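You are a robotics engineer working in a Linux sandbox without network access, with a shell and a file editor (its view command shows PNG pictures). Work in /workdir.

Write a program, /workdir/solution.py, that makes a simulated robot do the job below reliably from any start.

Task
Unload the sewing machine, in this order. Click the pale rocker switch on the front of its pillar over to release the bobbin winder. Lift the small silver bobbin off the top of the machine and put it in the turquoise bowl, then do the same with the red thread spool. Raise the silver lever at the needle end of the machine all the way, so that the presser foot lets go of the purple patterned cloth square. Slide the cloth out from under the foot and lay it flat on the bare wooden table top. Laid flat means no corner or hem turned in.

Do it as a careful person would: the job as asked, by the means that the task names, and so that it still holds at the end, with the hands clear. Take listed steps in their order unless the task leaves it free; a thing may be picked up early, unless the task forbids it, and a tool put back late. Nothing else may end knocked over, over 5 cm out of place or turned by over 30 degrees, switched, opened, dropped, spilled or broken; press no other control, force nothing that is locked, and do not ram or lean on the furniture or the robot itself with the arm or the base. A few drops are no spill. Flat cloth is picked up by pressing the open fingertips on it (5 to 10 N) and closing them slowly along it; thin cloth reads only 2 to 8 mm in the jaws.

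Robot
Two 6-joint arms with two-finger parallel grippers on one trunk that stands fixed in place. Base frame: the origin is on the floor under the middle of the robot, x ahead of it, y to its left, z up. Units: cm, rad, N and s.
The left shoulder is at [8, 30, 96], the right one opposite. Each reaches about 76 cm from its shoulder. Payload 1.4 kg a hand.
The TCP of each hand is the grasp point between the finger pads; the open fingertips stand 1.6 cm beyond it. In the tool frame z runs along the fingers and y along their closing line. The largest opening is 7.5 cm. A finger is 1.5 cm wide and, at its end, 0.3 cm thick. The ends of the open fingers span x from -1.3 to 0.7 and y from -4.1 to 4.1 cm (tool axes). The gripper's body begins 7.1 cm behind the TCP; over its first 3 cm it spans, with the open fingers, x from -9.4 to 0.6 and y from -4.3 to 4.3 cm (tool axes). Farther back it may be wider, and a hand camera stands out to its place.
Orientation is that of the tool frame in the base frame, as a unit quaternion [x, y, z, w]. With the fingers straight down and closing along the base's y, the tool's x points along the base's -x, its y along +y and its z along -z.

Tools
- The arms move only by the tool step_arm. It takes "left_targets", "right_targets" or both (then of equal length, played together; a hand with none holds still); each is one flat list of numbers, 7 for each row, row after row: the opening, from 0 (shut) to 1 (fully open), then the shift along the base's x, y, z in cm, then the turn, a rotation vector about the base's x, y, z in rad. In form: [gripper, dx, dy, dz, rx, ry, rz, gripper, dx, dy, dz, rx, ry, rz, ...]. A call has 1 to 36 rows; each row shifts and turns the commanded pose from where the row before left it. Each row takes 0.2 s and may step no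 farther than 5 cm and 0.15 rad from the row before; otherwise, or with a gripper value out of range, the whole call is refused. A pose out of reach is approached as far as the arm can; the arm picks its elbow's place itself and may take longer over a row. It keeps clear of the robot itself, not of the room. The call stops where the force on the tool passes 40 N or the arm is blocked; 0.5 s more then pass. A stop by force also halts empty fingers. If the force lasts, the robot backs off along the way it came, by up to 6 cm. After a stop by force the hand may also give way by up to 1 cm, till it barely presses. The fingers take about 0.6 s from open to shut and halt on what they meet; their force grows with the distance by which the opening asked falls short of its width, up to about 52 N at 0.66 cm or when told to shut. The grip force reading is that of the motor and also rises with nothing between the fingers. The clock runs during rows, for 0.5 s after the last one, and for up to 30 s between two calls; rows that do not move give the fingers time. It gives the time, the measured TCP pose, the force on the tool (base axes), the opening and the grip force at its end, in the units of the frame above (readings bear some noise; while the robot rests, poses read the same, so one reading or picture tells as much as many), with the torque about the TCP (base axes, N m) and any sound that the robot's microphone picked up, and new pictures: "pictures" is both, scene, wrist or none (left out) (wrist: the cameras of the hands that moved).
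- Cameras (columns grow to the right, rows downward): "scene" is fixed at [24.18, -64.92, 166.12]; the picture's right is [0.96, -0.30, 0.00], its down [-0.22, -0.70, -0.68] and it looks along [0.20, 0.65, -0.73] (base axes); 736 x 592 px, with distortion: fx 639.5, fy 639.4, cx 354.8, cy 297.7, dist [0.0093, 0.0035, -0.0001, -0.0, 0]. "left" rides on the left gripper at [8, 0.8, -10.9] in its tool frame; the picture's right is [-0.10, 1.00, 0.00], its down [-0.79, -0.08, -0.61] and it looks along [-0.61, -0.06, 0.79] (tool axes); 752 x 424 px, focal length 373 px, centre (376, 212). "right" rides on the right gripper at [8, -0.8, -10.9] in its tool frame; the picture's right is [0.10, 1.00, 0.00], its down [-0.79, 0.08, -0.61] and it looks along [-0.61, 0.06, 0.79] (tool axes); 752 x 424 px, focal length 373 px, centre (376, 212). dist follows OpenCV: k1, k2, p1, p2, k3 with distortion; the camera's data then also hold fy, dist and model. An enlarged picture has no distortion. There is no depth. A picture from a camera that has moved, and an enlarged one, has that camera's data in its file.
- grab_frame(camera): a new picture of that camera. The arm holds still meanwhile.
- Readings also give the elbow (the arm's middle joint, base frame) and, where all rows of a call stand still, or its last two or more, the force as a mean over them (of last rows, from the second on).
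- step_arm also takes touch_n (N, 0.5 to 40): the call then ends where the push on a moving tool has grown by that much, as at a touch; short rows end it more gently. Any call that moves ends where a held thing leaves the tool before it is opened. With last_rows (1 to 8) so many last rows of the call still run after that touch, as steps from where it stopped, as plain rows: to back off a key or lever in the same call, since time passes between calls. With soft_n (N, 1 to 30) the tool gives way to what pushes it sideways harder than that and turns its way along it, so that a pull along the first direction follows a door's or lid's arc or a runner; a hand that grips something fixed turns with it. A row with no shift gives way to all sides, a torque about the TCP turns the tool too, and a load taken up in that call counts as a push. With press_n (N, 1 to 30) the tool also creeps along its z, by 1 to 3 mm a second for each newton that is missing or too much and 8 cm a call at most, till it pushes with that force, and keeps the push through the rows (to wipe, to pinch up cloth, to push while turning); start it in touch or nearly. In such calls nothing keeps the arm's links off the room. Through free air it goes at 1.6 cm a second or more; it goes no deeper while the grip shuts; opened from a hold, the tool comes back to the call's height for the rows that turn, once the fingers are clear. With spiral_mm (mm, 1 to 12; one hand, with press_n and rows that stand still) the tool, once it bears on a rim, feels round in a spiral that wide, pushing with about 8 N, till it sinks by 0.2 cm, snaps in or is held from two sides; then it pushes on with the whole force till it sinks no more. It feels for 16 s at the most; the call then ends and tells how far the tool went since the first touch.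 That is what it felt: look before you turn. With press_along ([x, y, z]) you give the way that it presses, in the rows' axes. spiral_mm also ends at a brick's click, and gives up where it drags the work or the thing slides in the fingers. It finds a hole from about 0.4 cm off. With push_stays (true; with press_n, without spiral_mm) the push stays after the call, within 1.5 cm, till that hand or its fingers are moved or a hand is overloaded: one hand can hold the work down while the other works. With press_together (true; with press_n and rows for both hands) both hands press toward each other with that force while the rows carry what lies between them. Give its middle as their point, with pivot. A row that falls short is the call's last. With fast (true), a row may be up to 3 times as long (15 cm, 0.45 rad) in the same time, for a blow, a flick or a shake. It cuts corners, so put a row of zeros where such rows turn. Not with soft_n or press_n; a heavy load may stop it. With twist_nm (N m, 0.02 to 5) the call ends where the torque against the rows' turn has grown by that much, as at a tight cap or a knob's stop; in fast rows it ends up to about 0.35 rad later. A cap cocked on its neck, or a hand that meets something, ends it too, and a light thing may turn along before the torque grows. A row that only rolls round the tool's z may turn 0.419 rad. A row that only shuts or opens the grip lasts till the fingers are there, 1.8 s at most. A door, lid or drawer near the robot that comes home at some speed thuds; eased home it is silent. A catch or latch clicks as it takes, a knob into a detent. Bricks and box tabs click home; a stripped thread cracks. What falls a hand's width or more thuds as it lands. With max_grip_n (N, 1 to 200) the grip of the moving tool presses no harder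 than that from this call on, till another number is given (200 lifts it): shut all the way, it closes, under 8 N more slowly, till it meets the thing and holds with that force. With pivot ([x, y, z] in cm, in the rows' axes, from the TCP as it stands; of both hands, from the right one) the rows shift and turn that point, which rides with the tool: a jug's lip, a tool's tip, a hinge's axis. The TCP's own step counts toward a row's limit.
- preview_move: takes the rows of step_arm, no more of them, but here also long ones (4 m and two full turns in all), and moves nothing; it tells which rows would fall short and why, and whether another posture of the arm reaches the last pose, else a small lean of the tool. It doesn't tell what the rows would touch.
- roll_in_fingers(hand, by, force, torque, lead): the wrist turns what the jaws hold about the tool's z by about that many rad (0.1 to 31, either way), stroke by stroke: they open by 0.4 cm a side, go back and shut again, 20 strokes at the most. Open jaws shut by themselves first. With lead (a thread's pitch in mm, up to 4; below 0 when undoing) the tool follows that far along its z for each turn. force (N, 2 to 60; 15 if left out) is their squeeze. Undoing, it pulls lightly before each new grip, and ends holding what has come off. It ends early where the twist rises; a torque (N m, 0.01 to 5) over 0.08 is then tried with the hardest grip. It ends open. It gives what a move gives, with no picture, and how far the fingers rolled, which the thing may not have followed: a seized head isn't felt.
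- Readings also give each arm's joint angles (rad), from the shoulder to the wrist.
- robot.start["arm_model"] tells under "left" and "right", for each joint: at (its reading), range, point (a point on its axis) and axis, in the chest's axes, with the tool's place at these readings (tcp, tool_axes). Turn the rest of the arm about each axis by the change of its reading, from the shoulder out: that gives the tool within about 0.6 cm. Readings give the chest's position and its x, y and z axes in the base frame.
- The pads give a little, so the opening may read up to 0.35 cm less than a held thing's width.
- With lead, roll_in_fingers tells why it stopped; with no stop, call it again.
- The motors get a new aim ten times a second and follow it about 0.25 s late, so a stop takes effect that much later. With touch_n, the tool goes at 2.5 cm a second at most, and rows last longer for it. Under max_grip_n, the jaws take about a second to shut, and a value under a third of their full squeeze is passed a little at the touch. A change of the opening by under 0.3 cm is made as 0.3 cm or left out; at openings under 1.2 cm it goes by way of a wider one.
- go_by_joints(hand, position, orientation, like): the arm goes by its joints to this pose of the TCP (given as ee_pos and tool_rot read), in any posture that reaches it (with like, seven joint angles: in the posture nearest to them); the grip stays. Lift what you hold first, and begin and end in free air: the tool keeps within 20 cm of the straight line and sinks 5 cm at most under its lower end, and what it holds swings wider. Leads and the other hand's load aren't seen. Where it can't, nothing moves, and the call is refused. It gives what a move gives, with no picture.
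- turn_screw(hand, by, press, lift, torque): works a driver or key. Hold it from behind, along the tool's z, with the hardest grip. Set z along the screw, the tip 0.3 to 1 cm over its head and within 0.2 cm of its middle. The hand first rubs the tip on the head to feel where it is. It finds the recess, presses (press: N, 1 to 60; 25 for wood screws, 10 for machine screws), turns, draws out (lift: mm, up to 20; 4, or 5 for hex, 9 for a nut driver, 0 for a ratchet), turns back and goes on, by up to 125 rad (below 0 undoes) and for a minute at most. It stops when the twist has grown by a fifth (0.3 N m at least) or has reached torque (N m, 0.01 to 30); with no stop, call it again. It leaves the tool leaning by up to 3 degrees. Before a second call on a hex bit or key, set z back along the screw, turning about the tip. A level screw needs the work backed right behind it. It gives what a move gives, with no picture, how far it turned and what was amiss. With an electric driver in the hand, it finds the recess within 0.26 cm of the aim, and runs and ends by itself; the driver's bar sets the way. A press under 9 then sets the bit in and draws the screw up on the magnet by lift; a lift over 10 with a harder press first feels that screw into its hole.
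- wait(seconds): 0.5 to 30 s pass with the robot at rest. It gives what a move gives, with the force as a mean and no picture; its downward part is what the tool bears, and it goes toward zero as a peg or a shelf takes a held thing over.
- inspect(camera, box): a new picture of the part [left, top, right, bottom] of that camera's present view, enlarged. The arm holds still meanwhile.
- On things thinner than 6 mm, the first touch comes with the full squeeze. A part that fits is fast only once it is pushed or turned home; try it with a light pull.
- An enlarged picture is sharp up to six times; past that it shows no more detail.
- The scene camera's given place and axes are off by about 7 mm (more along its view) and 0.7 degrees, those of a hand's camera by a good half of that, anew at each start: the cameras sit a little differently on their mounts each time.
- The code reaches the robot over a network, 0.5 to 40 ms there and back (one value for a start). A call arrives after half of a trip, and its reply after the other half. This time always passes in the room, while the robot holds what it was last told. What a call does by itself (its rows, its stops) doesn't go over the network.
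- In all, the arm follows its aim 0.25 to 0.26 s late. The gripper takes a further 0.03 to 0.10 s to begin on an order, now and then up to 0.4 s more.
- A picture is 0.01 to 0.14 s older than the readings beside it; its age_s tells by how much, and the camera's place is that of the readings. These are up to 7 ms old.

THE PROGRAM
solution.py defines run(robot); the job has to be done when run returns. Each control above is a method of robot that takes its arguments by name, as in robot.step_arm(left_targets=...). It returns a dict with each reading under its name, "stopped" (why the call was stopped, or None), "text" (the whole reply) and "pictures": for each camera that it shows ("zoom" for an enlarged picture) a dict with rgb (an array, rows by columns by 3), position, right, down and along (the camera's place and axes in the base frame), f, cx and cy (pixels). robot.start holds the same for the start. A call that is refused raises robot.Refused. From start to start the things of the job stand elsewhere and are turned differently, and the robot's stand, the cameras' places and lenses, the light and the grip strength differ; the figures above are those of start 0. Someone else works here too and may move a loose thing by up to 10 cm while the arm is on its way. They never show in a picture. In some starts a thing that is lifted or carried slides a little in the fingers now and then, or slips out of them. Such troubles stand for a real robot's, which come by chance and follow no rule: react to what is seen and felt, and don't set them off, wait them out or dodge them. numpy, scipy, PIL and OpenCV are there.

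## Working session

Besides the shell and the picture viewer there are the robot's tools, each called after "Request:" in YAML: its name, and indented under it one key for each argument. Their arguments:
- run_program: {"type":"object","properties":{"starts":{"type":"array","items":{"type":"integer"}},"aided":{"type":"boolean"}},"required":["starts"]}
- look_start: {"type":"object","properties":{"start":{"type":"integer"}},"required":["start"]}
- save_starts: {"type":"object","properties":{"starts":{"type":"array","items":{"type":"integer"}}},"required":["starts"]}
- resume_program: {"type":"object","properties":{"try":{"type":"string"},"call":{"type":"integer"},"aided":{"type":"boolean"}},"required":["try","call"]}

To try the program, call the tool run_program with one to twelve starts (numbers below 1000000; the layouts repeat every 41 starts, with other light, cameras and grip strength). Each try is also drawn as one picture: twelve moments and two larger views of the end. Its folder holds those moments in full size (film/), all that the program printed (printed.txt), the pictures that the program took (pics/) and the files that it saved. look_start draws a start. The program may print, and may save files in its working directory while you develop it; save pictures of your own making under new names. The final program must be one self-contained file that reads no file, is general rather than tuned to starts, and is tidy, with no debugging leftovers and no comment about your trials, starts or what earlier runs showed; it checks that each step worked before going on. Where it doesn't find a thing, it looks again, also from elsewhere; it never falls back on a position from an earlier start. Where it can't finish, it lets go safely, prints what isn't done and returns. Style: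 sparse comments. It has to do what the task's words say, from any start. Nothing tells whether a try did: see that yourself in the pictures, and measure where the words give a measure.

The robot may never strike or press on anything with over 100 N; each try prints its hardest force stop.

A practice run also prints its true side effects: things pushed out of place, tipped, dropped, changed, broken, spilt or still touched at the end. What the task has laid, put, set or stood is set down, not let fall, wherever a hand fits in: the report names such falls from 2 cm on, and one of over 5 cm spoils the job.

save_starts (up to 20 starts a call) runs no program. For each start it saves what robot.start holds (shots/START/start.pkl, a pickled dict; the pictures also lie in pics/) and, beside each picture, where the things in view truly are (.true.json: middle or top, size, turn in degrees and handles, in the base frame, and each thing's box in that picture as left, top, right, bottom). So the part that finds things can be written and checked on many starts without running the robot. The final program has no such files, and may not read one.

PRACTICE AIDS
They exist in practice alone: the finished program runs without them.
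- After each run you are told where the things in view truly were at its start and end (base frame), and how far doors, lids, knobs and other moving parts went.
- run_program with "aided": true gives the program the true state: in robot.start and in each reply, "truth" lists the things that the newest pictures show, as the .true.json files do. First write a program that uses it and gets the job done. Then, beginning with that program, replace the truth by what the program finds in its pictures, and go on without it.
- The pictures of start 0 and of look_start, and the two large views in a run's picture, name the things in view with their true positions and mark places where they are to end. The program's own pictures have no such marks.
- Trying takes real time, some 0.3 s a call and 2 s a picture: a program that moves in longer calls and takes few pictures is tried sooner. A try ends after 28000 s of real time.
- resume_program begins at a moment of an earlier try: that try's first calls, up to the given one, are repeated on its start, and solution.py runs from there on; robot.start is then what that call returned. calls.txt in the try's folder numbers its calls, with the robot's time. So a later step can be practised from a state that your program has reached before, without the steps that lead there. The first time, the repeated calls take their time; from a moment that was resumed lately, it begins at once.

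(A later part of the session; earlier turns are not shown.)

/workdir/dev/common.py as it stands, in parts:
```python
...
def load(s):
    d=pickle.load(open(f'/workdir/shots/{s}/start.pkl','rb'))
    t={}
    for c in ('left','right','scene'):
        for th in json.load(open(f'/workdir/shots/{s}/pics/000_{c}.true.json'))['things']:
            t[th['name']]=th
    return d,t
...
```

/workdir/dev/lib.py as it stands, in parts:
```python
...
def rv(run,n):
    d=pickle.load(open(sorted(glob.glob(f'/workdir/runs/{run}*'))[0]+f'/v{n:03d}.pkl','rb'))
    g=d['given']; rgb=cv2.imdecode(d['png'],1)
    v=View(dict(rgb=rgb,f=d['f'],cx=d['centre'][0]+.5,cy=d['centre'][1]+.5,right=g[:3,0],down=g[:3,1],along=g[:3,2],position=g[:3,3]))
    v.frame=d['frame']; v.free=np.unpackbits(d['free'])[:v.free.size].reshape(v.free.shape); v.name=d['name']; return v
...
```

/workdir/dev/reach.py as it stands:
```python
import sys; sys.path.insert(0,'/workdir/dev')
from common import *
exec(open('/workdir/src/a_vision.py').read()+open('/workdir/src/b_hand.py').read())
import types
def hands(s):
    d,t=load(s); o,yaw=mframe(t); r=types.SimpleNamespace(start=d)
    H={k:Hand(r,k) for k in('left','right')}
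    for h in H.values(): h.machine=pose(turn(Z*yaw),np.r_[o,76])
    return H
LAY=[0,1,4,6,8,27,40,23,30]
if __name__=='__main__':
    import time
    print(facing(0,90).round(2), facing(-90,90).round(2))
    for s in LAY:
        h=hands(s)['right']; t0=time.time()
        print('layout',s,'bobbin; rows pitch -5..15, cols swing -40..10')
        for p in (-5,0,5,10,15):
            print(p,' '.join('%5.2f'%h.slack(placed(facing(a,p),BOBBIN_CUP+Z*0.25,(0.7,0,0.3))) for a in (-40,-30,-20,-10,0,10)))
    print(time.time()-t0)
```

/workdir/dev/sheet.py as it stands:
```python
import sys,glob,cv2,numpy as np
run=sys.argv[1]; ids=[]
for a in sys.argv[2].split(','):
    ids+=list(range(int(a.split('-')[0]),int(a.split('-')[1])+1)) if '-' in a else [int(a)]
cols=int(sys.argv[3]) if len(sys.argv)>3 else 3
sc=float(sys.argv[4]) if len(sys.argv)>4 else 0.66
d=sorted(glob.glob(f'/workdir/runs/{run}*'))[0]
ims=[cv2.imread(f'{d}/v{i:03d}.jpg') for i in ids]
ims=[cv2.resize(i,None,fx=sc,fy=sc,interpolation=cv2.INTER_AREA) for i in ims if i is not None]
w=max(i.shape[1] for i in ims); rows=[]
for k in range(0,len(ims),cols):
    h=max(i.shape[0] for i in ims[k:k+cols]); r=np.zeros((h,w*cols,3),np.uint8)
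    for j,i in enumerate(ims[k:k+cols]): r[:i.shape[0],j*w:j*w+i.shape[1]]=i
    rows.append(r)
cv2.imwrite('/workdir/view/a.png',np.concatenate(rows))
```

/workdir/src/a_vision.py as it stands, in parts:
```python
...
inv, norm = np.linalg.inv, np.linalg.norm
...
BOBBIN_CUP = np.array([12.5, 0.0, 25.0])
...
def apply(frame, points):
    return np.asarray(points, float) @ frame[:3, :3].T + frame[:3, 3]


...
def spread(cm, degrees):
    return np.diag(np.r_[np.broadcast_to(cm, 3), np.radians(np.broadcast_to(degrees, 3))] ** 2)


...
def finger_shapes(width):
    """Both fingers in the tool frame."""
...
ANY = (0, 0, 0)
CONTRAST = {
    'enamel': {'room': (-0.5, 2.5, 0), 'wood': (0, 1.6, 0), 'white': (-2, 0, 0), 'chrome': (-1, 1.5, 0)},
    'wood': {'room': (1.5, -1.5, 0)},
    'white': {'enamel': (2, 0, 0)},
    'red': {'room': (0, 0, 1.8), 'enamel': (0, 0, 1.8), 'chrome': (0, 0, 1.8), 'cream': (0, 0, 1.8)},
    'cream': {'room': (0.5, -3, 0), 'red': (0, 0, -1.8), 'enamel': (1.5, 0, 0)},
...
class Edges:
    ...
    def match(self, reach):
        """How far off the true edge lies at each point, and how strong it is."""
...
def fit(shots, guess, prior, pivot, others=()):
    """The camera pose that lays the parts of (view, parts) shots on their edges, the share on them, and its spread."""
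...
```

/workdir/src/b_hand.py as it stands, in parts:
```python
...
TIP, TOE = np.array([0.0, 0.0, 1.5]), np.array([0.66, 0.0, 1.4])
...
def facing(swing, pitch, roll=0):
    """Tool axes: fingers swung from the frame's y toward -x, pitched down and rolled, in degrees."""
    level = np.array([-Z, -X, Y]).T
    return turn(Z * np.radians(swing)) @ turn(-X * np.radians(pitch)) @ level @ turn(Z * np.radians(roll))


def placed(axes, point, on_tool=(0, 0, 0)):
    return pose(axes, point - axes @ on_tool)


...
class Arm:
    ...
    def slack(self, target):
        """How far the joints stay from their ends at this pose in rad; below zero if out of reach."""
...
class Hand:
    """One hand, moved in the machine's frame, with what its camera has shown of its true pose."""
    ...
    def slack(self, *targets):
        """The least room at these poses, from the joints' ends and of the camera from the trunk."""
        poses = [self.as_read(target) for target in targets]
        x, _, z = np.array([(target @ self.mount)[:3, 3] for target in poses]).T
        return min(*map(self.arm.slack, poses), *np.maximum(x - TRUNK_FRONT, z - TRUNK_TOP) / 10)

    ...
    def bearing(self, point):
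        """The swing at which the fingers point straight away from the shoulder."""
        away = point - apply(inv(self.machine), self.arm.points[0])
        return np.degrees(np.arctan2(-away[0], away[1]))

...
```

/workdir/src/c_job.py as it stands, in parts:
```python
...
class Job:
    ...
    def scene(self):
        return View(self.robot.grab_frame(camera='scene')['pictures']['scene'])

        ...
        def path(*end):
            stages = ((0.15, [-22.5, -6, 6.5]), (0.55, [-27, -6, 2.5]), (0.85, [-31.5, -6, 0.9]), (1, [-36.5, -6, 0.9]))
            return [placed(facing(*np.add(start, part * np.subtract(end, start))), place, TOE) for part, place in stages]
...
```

```bash
cd /workdir && grep -a "mount v" runs/030*/dev.txt | cut -c1-110; python3 - <<'E'
import cv2,numpy as np,glob
def im(r,n,crop=None,s=1):
    i=cv2.imread(f'runs/{r}/v{n:03d}.jpg')
    if crop: i=i[crop[1]:crop[3],crop[0]:crop[2]]
    return cv2.resize(i,None,fx=s,fy=s,interpolation=cv2.INTER_AREA if s<1 else cv2.INTER_CUBIC)
c=(190,60,560,330)
top=np.concatenate([im('030_start27',3,c,1.35),im('030_start27',13,c,1.35),im('030_start27',17,c,1.35)],1)
b=np.concatenate([im('030_start14',1,None,.68),cv2.resize(cv2.imread('runs/030_start14/pics/'+sorted(x.split('/')[-1] for x in glob.glob('runs/030_start14/pics/*scene.png'))[0]),None,fx=.68,fy=.68,interpolation=cv2.INTER_AREA),im('030_start27',20,None,.68)],1)
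w=min(top.shape[1],b.shape[1]); cv2.imwrite('view/a.png',np.concatenate([top[:,:w],b[:,:w]]))
E
ls runs/030_start14/pics runs/030_start27/*.jpg | tail -12
```

```text
runs/030_start1/dev.txt:  mount v3 q 0.56 [ 0.04  0.28 -0.16] [-0.09 -0.04 -0.05]
runs/030_start1/dev.txt:  mount v42 q 0.64 [-0.34  0.35  0.44] [-0.15  0.02 -0.06]
runs/030_start23/dev.txt:  mount v3 q 0.65 [ 0.05 -0.12 -0.33] [ 0.03 -0.   -0.07]
runs/030_start23/dev.txt:  mount v40 q 0.29 [ 0.28 -0.03  0.06] [ 0.05  0.04 -0.03]
runs/030_start27/dev.txt:  mount v3 q 0.34 [0.45 0.07 0.01] [-0.01  0.09 -0.03]
runs/030_start30/dev.txt:  mount v3 q 0.58 [-0.01 -0.03  0.07] [ 0.04  0.04 -0.04]
runs/030_start30/dev.txt:  mount v43 q 0.49 [-0.09  0.06  0.02] [ 0.04 -0.01 -0.01]
runs/030_start40/dev.txt:  mount v3 q 0.53 [-0.13 -0.34  0.28] [-0.04  0.01  0.01]
runs/030_start6/dev.txt:  mount v3 q 0.45 [ 0.26 -0.1  -0.02] [0.06 0.08 0.  ]
runs/030_start6/dev.txt:  mount v53 q 0.65 [-0.17  0.15  0.01] [ 0.09 -0.01 -0.2 ]
runs/030_start8/dev.txt:  mount v3 q 0.65 [0.12 0.22 0.2 ] [-0.01  0.04 -0.04]
runs/030_start8/dev.txt:  mount v40 q 0.50 [-0.08  0.43 -0.18] [ 0.05 -0.05 -0.17]

runs/030_start14/pics:
000_left.json
000_left.png
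000_right.json
000_right.png
000_scene.json
000_scene.png
004_scene.json
004_scene.png
005_scene.json
005_scene.png[ WARN:0@0.043] global loadsave.cpp:275 findDecoder imread_('runs/030_start27/v020.jpg'): can't open/read file: check file path/integrity
Traceback (most recent call last):
  File "<stdin>", line 8, in <module>
  File "<stdin>", line 5, in im
cv2.error: OpenCV(4.12.0) /io/opencv/modules/imgproc/src/resize.cpp:4208: error: (-215:Assertion failed) !ssize.empty() in function 'resize'
```

View /workdir/view/a.png

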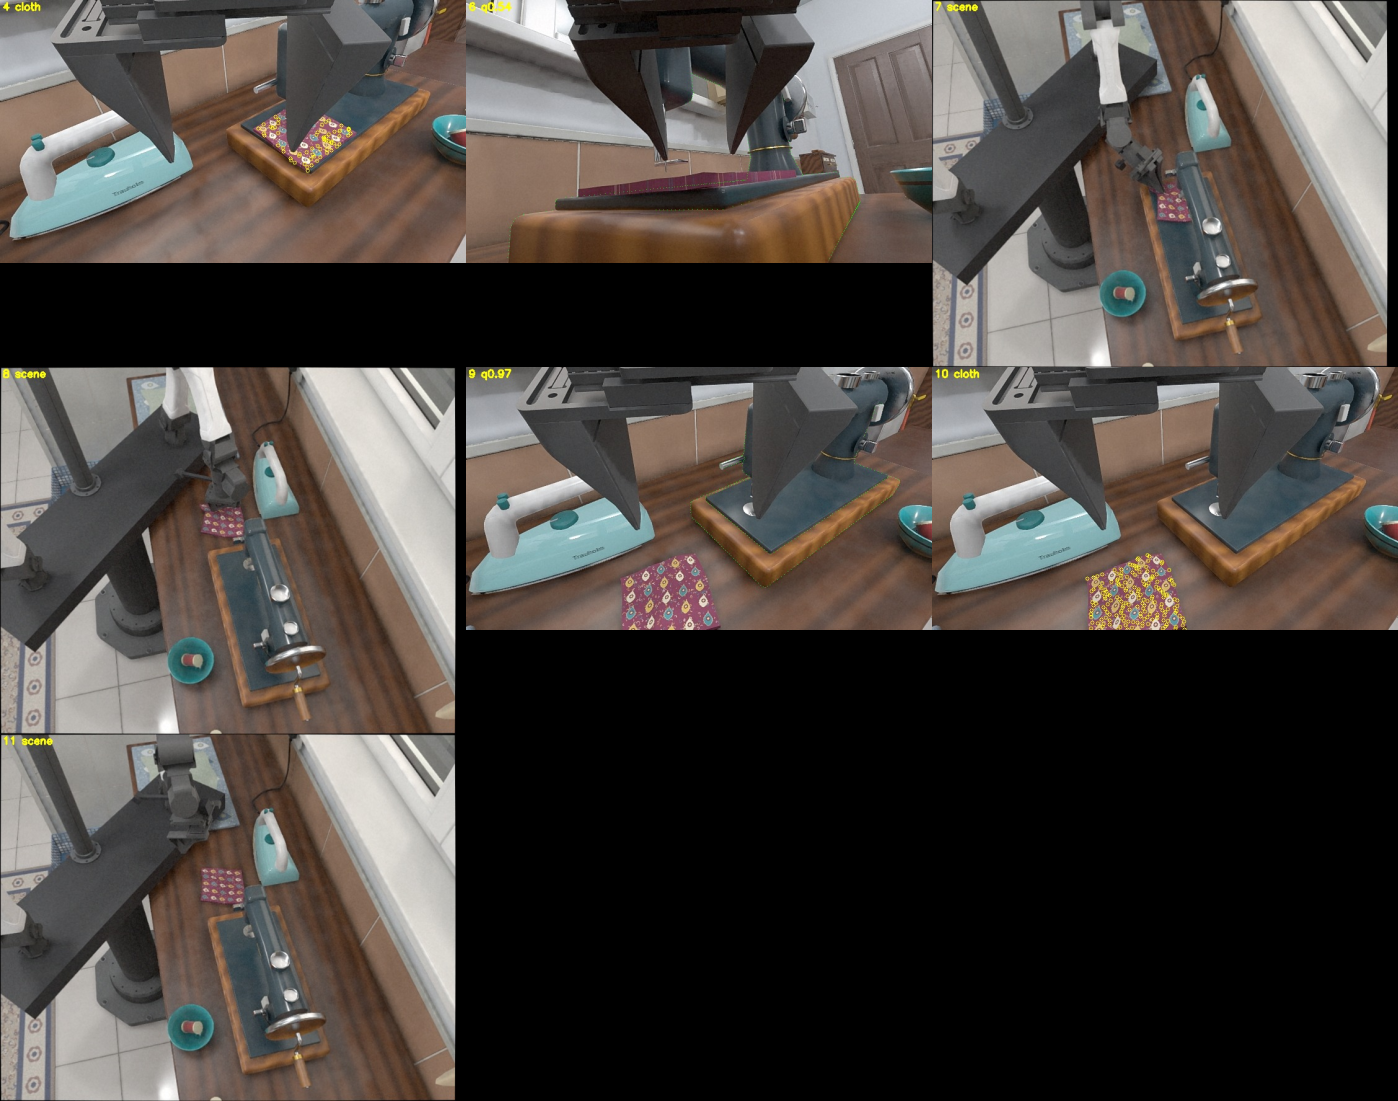

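```bash
cd /workdir && python3 - <<'E'
import cv2,numpy as np,glob
def im(r,n,crop=None,s=1):
    i=cv2.imread(f'runs/{r}/v{n:03d}.jpg')
    if crop: i=i[crop[1]:crop[3],crop[0]:crop[2]]
    return cv2.resize(i,None,fx=s,fy=s,interpolation=cv2.INTER_AREA if s<1 else cv2.INTER_CUBIC)
c=(190,60,560,330)
top=np.concatenate([im('030_start27',3,c,1.2),im('030_start6',3,c,1.2),im('030_start27',17,c,1.2)],1)
b=np.concatenate([im('030_start14',1,None,.6),cv2.resize(cv2.imread('runs/030_start14/pics/000_scene.png'),None,fx=.6,fy=.6,interpolation=cv2.INTER_AREA),im('030_start27',19,None,.6)],1)
w=min(top.shape[1],b.shape[1]); cv2.imwrite('view/a.png',np.concatenate([top[:,:w],b[:,:w]]))
E
```

```text
(no output)
```

View /workdir/view/a.png

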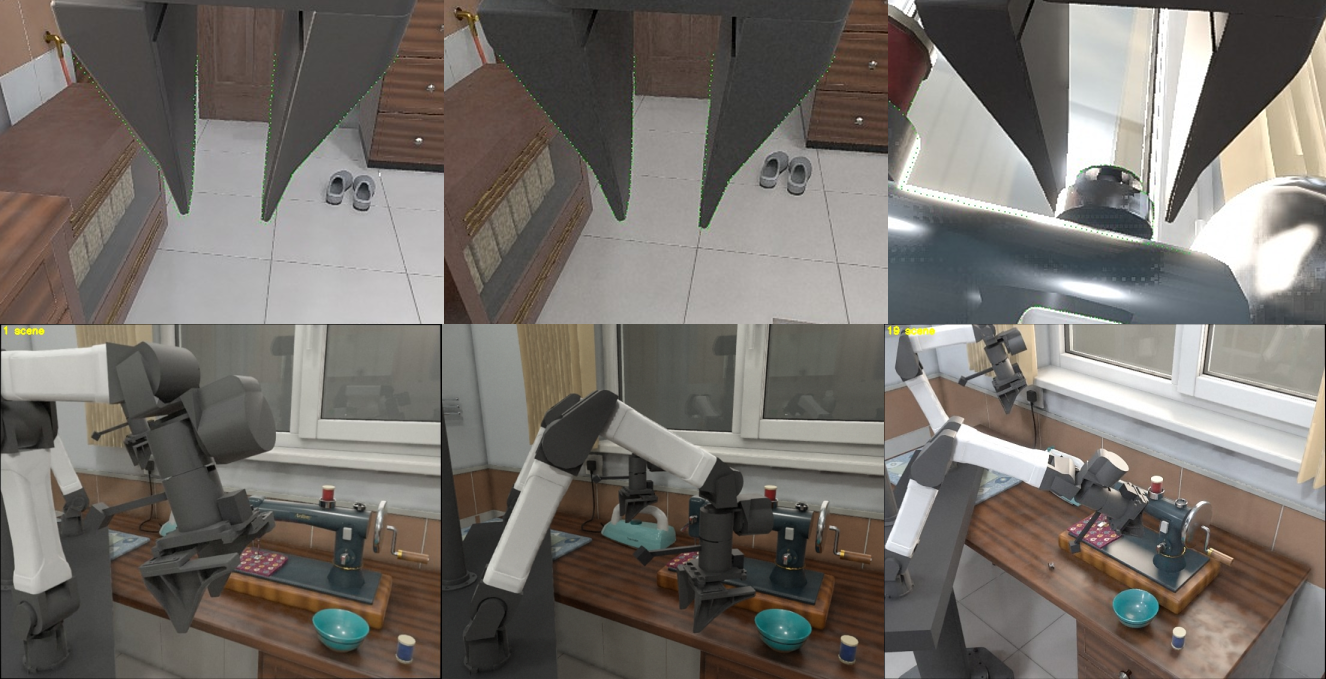

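```bash
cd /workdir && grep -av "  err " runs/030_start40/dev.txt | sed -n '/STATE gripped/,/STATE bobbin/p' | cut -c1-230 | head -30; grep -a "TRUTH turq" runs/030*/dev.txt runs/028*/dev.txt | awk -F'[:[]' '{print $1, $3}' | cut -c6-45 | uniq | awk '{k=$1; if(k!=p){printf "\n%s",k; p=k}; printf " (%s,%s)",$2,$3}'; cat > dev/t10.py <<'E'
import sys; sys.path.insert(0,'/workdir/dev')
from clear import *
np.set_printoptions(precision=2,suppress=True,linewidth=200)
h=hands(40)['right']; print()
print(h.bearing(BOBBIN_CUP))
for deep in (0.3,1.0):
  for p in (-20,-15,-10,-5,0,5):
    print(deep,p,' '.join('%5.2f'%h.slack(placed(facing(a,p),BOBBIN_CUP+Z*0.35,(0.7,0,deep))) for a in (-45,-40,-35,-30,-25,-20)), 'roll',' '.join('%5.2f'%h.slack(placed(facing(-32,p,r),BOBBIN_CUP+Z*0.35,(0.7,0,deep))) for r in (-15,15)))
E
python3 dev/t10.py
```

```text
=== STATE gripped time 244.9 2.8
t246.7 r 6 d [0.01 0.   3.29] 5  -> [12.52  0.42 28.62] pitch -8 w 1.92 g 27.1 F [-0.49 -1.91  3.2 ] 
t248.4 r 6 d [-0.36 -0.08  3.31] 5 {'press_n': 4.0, 'press_along': [0.0, 0.0, 1.0]} -> [12.42  0.4  29.37] pitch -8 w 1.92 g 26.9 F [ 0.35  0.07 -3.3 ] 
   TEXT ['right hand out of reach, approached as far as the arm can: row 6 (row 6: the arm is stretched; short by 0.0 cm and 0.0 rad)']
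  TRUTH bobbin [12.37  0.07 28.6 ] {'tilt': 4} 
  chose (np.float64(0.27090976071551665), (np.float64(-32.97801971881834), 60))
t250.5 r 29 d [-41.2  -10.71 -46.92] 124  -> [ 7.48 -7.91 13.83] pitch 39 w 1.9 g 26.4 F [-1.48 -4.46 -1.1 ] stopped in row 7 (right hand): the arm was blocked; the commanded pose is now the measured one
  look v42 q 0.87 moved [ 0.01 -0.33 -2.16] drift [-0.55  1.51 -1.11] skew [ 0.33  0.11 -2.01] at [ 7.49 -8.24 11.67]
  bowl None
t251.6 r 10 d [-10.02  -4.46  -4.15] 20  -> [  5.1  -12.14   4.56] pitch 56 w 1.9 g 26.5 F [-16.78 -24.93   3.9 ] stopped in row 2 (right hand): the force on the tool passed its limit at 40 N (the readings are from after the stop)
  look v44 q 0.69 moved [0.06 0.18 0.88] drift [-0.49  1.69 -0.23] skew [ 0.61 -0.55 -2.33] at [  5.16 -11.96   5.44]
  bowl [  3.48 -18.23   0.  ]
t254.3 r 7 d [-4.75 -3.25 -3.58] 7  -> [  4.8  -12.26   4.73] pitch 56 w 1.9 g 26.7 F [-30.8  -45.67   6.7 ] stopped in row 2 (right hand): the force on the tool passed its limit at 40 N (the readings are from after the stop); the
  TRUTH bobbin [  5.02 -12.37   5.4 ] {'tilt': 41} 
  TRUTH turquoise bowl [  3.68 -18.1    2.5 ] {'tilt': 0} 
t255.1 r 3 d [0. 0. 0.] 0  -> [  5.31 -12.98   4.13] pitch 57 w 3.21 g 0.0 F [-31.64 -48.65   7.  ] stopped in row 1 (right hand): the arm was blocked (hand on something outside); the commanded pose is now the measured one
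t255.7 r 7 d [-8.44 -3.23  6.84] 7  -> [  5.57 -12.73   4.72] pitch 56 w 3.21 g 0.0 F [-24.53 -35.55   5.8 ] stopped in row 1 (right hand): the arm was blocked (hand on something outside); the commanded pose is now the measured on
  look v47 q 0.51 moved [-0.02  0.07  0.35] drift [-0.51  1.75  0.12] skew [ 0.61 -0.78 -2.38] at [  5.55 -12.66   5.07]
  TRUTH turquoise bowl [  3.61 -18.17   2.5 ] {'tilt': 0} 
=== STATE bobbin time 255.7 2.8

030_start1/dev.txt (6.72,-20.44) (6.86,-20.29)
030_start14/dev.txt (61.,-27.9)
030_start23/dev.txt (8.6,-19.)
030_start27/dev.txt (13.65,-18.31) (13.72,-18.38)
030_start30/dev.txt (10.4,-20.8) (10.8,-20.5)
030_start40/dev.txt (3.68,-18.1) (3.61,-18.17) (1.63,-20.58)
030_start6/dev.txt (-3.82,-21.21) (-3.68,-21.07) (-3.61,-20.86)
030_start8/dev.txt (11.1,-20.86)
028_start0/dev.txt (12.59,-19.37) (12.73,-19.37) (13.01,-19.23)
028_start23/dev.txt (8.6,-19.) (8.6,-18.8)
028_start4/dev.txt (8.41,-20.72) (8.41,-20.44)
-32.25201005904
0.3 -20  0.13  0.16  0.17  0.18  0.16  0.13 roll  0.17  0.17
0.3 -15  0.14  0.17  0.18  0.18  0.17  0.14 roll  0.18  0.18
0.3 -10  0.12  0.15  0.17  0.17  0.16  0.13 roll  0.17  0.17
0.3 -5  0.06  0.11  0.13  0.13  0.11  0.07 roll  0.13  0.13
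0.3 0 -0.03 -0.01 -0.00 -0.00 -0.01 -0.03 roll  0.00 -0.00
0.3 5 -0.09 -0.06 -0.05 -0.05 -0.06 -0.08 roll -0.05 -0.06
1.0 -20  0.18  0.21  0.22  0.22  0.21  0.18 roll  0.22  0.21
1.0 -15  0.19  0.21  0.22  0.22  0.21  0.19 roll  0.22  0.22
1.0 -10  0.18  0.20  0.21  0.21  0.20  0.18 roll  0.21  0.21
1.0 -5  0.14  0.17  0.18  0.18  0.17  0.15 roll  0.19  0.18
1.0 0  0.04  0.10  0.12  0.12  0.11  0.06 roll  0.13  0.13
1.0 5 -0.05 -0.03 -0.02 -0.02 -0.03 -0.05 roll -0.01 -0.02
```

```bash
cd /workdir && cat > dev/t11.py <<'E'
import sys,re; sys.path.insert(0,'/workdir/dev')
from lib import *
import types
d,t=load(0); r=types.SimpleNamespace(start=d)
M={k:Hand(r,k).mount for k in('left','right')}
cases=[]
for f in sorted(glob.glob('runs/030*/dev.txt')+glob.glob('runs/028_start[04]/dev.txt')):
    L=open(f,errors='ignore').read().splitlines()
    for i,l in enumerate(L):
        m=re.match(r'  mount v(\d+)',l)
        if m:
            w=[float(re.search(r' w ([\d.]+)',x).group(1)) for x in L[i-2:i]]
            cases.append((f.split('/')[1],int(m.group(1)),'left' if ' l ' in L[i-1][:10] else 'right',w))
for run,n,side,w in cases:
    out=[]
    for c in ((-2,0,0),(-2,1,-2),ANY,(-3,2,-3)):
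        CONTRAST['finger']['room']=c
        shots=[(rv(run+'/../'+run,n-1+k) if 0 else rv(run,n-1+k),finger_shapes(w[k])) for k in (0,1)]
        mount,q,doubt=fit(shots,M[side],spread(0.3,0.3),M[side][:3,3])
        tip=apply(M[side]@inv(mount),TIP)-TIP
        out.append('%.2f %s'%(q,tip))
    print(run[4:],side[0],' | '.join(out))
E
sed -i "s#glob.glob(f'/workdir/runs/{run}\*'))\[0\]#glob.glob(f'/workdir/runs/{run}*'),key=len)[0]#" dev/lib.py dev/sheet.py; python3 dev/t11.py; grep -a "chose" runs/030_start1/dev.txt | head -4
```

```text
start0 r 0.60 [ 0.35 -0.46  0.29] | 0.66 [ 0.33 -0.46  0.33] | 0.51 [ 0.36 -0.45  0.22] | 0.76 [ 0.31 -0.48  0.45]
start0 l 0.69 [-0.33  0.03 -0.05] | 0.77 [-0.36  0.04  0.  ] | 0.67 [-0.31  0.05  0.01] | 0.78 [-0.36  0.04  0.01]
start4 r 0.57 [0.12 0.1  0.01] | 0.68 [ 0.16  0.12 -0.05] | 0.59 [0.09 0.09 0.02] | 0.71 [ 0.16  0.12 -0.06]
start4 l 0.73 [-0.27  0.17  0.25] | 0.79 [-0.27  0.17  0.23] | 0.59 [-0.19  0.14  0.05] | 0.79 [-0.27  0.16  0.23]
start1 r 0.58 [ 0.07 -0.24  0.21] | 0.73 [ 0.04 -0.25  0.27] | 0.49 [ 0.1  -0.24  0.15] | 0.73 [ 0.02 -0.26  0.33]
start1 l 0.63 [ 0.31 -0.15 -0.48] | 0.68 [ 0.31 -0.15 -0.48] | 0.32 [ 0.06 -0.18  0.04] | 0.69 [ 0.32 -0.15 -0.48]
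start23 r 0.64 [0.05 0.13 0.33] | 0.82 [0.03 0.13 0.32] | 0.65 [0.05 0.13 0.28] | 0.81 [0.03 0.13 0.3 ]
start23 l 0.32 [-0.19  0.17  0.09] | 0.41 [-0.18  0.18  0.08] | 0.37 [-0.09  0.13  0.09] | 0.44 [-0.2   0.18  0.13]
start27 r 0.35 [-0.38  0.01 -0.05] | 0.50 [-0.43 -0.03 -0.14] | 0.29 [-0.32  0.01 -0.12] | 0.52 [-0.46 -0.02 -0.09]
start30 r 0.59 [ 0.06  0.11 -0.07] | 0.74 [ 0.03  0.12 -0.04] | 0.58 [ 0.03  0.12 -0.02] | 0.77 [ 0.04  0.12 -0.07]
start30 l 0.49 [-0.03  0.1  -0.09] | 0.74 [-0.02  0.1  -0.11] | 0.71 [-0.03  0.1  -0.1 ] | 0.76 [-0.02  0.1  -0.12]
start40 r 0.53 [ 0.23  0.34 -0.26] | 0.63 [ 0.24  0.34 -0.3 ] | 0.31 [ 0.15  0.33 -0.02] | 0.71 [ 0.27  0.35 -0.36]
start6 r 0.46 [-0.22  0.19  0.01] | 0.62 [-0.47  0.24  0.32] | 0.43 [-0.19  0.19 -0.03] | 0.64 [-0.48  0.24  0.35]
start6 l 0.66 [0.08 0.05 0.02] | 0.81 [0.1  0.03 0.01] | 0.70 [0.08 0.04 0.01] | 0.85 [0.1  0.03 0.  ]
start8 r 0.66 [-0.07 -0.15 -0.21] | 0.81 [-0.09 -0.16 -0.23] | 0.67 [-0.08 -0.15 -0.17] | 0.80 [-0.09 -0.16 -0.23]
start8 l 0.53 [ 0.03 -0.21  0.18] | 0.71 [ 0.04 -0.22  0.18] | 0.65 [ 0.05 -0.22  0.14] | 0.71 [ 0.04 -0.23  0.18]
  chose (np.float64(0.4297204179229519), (-15, 35))
  chose (np.float64(0.12736198053442846), (-28, -5))
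  chose (np.float64(0.28241489058279995), (np.float64(-47.283443200820166), 60))
  chose (np.float64(0.23454130257197328), (-20, 5))
```

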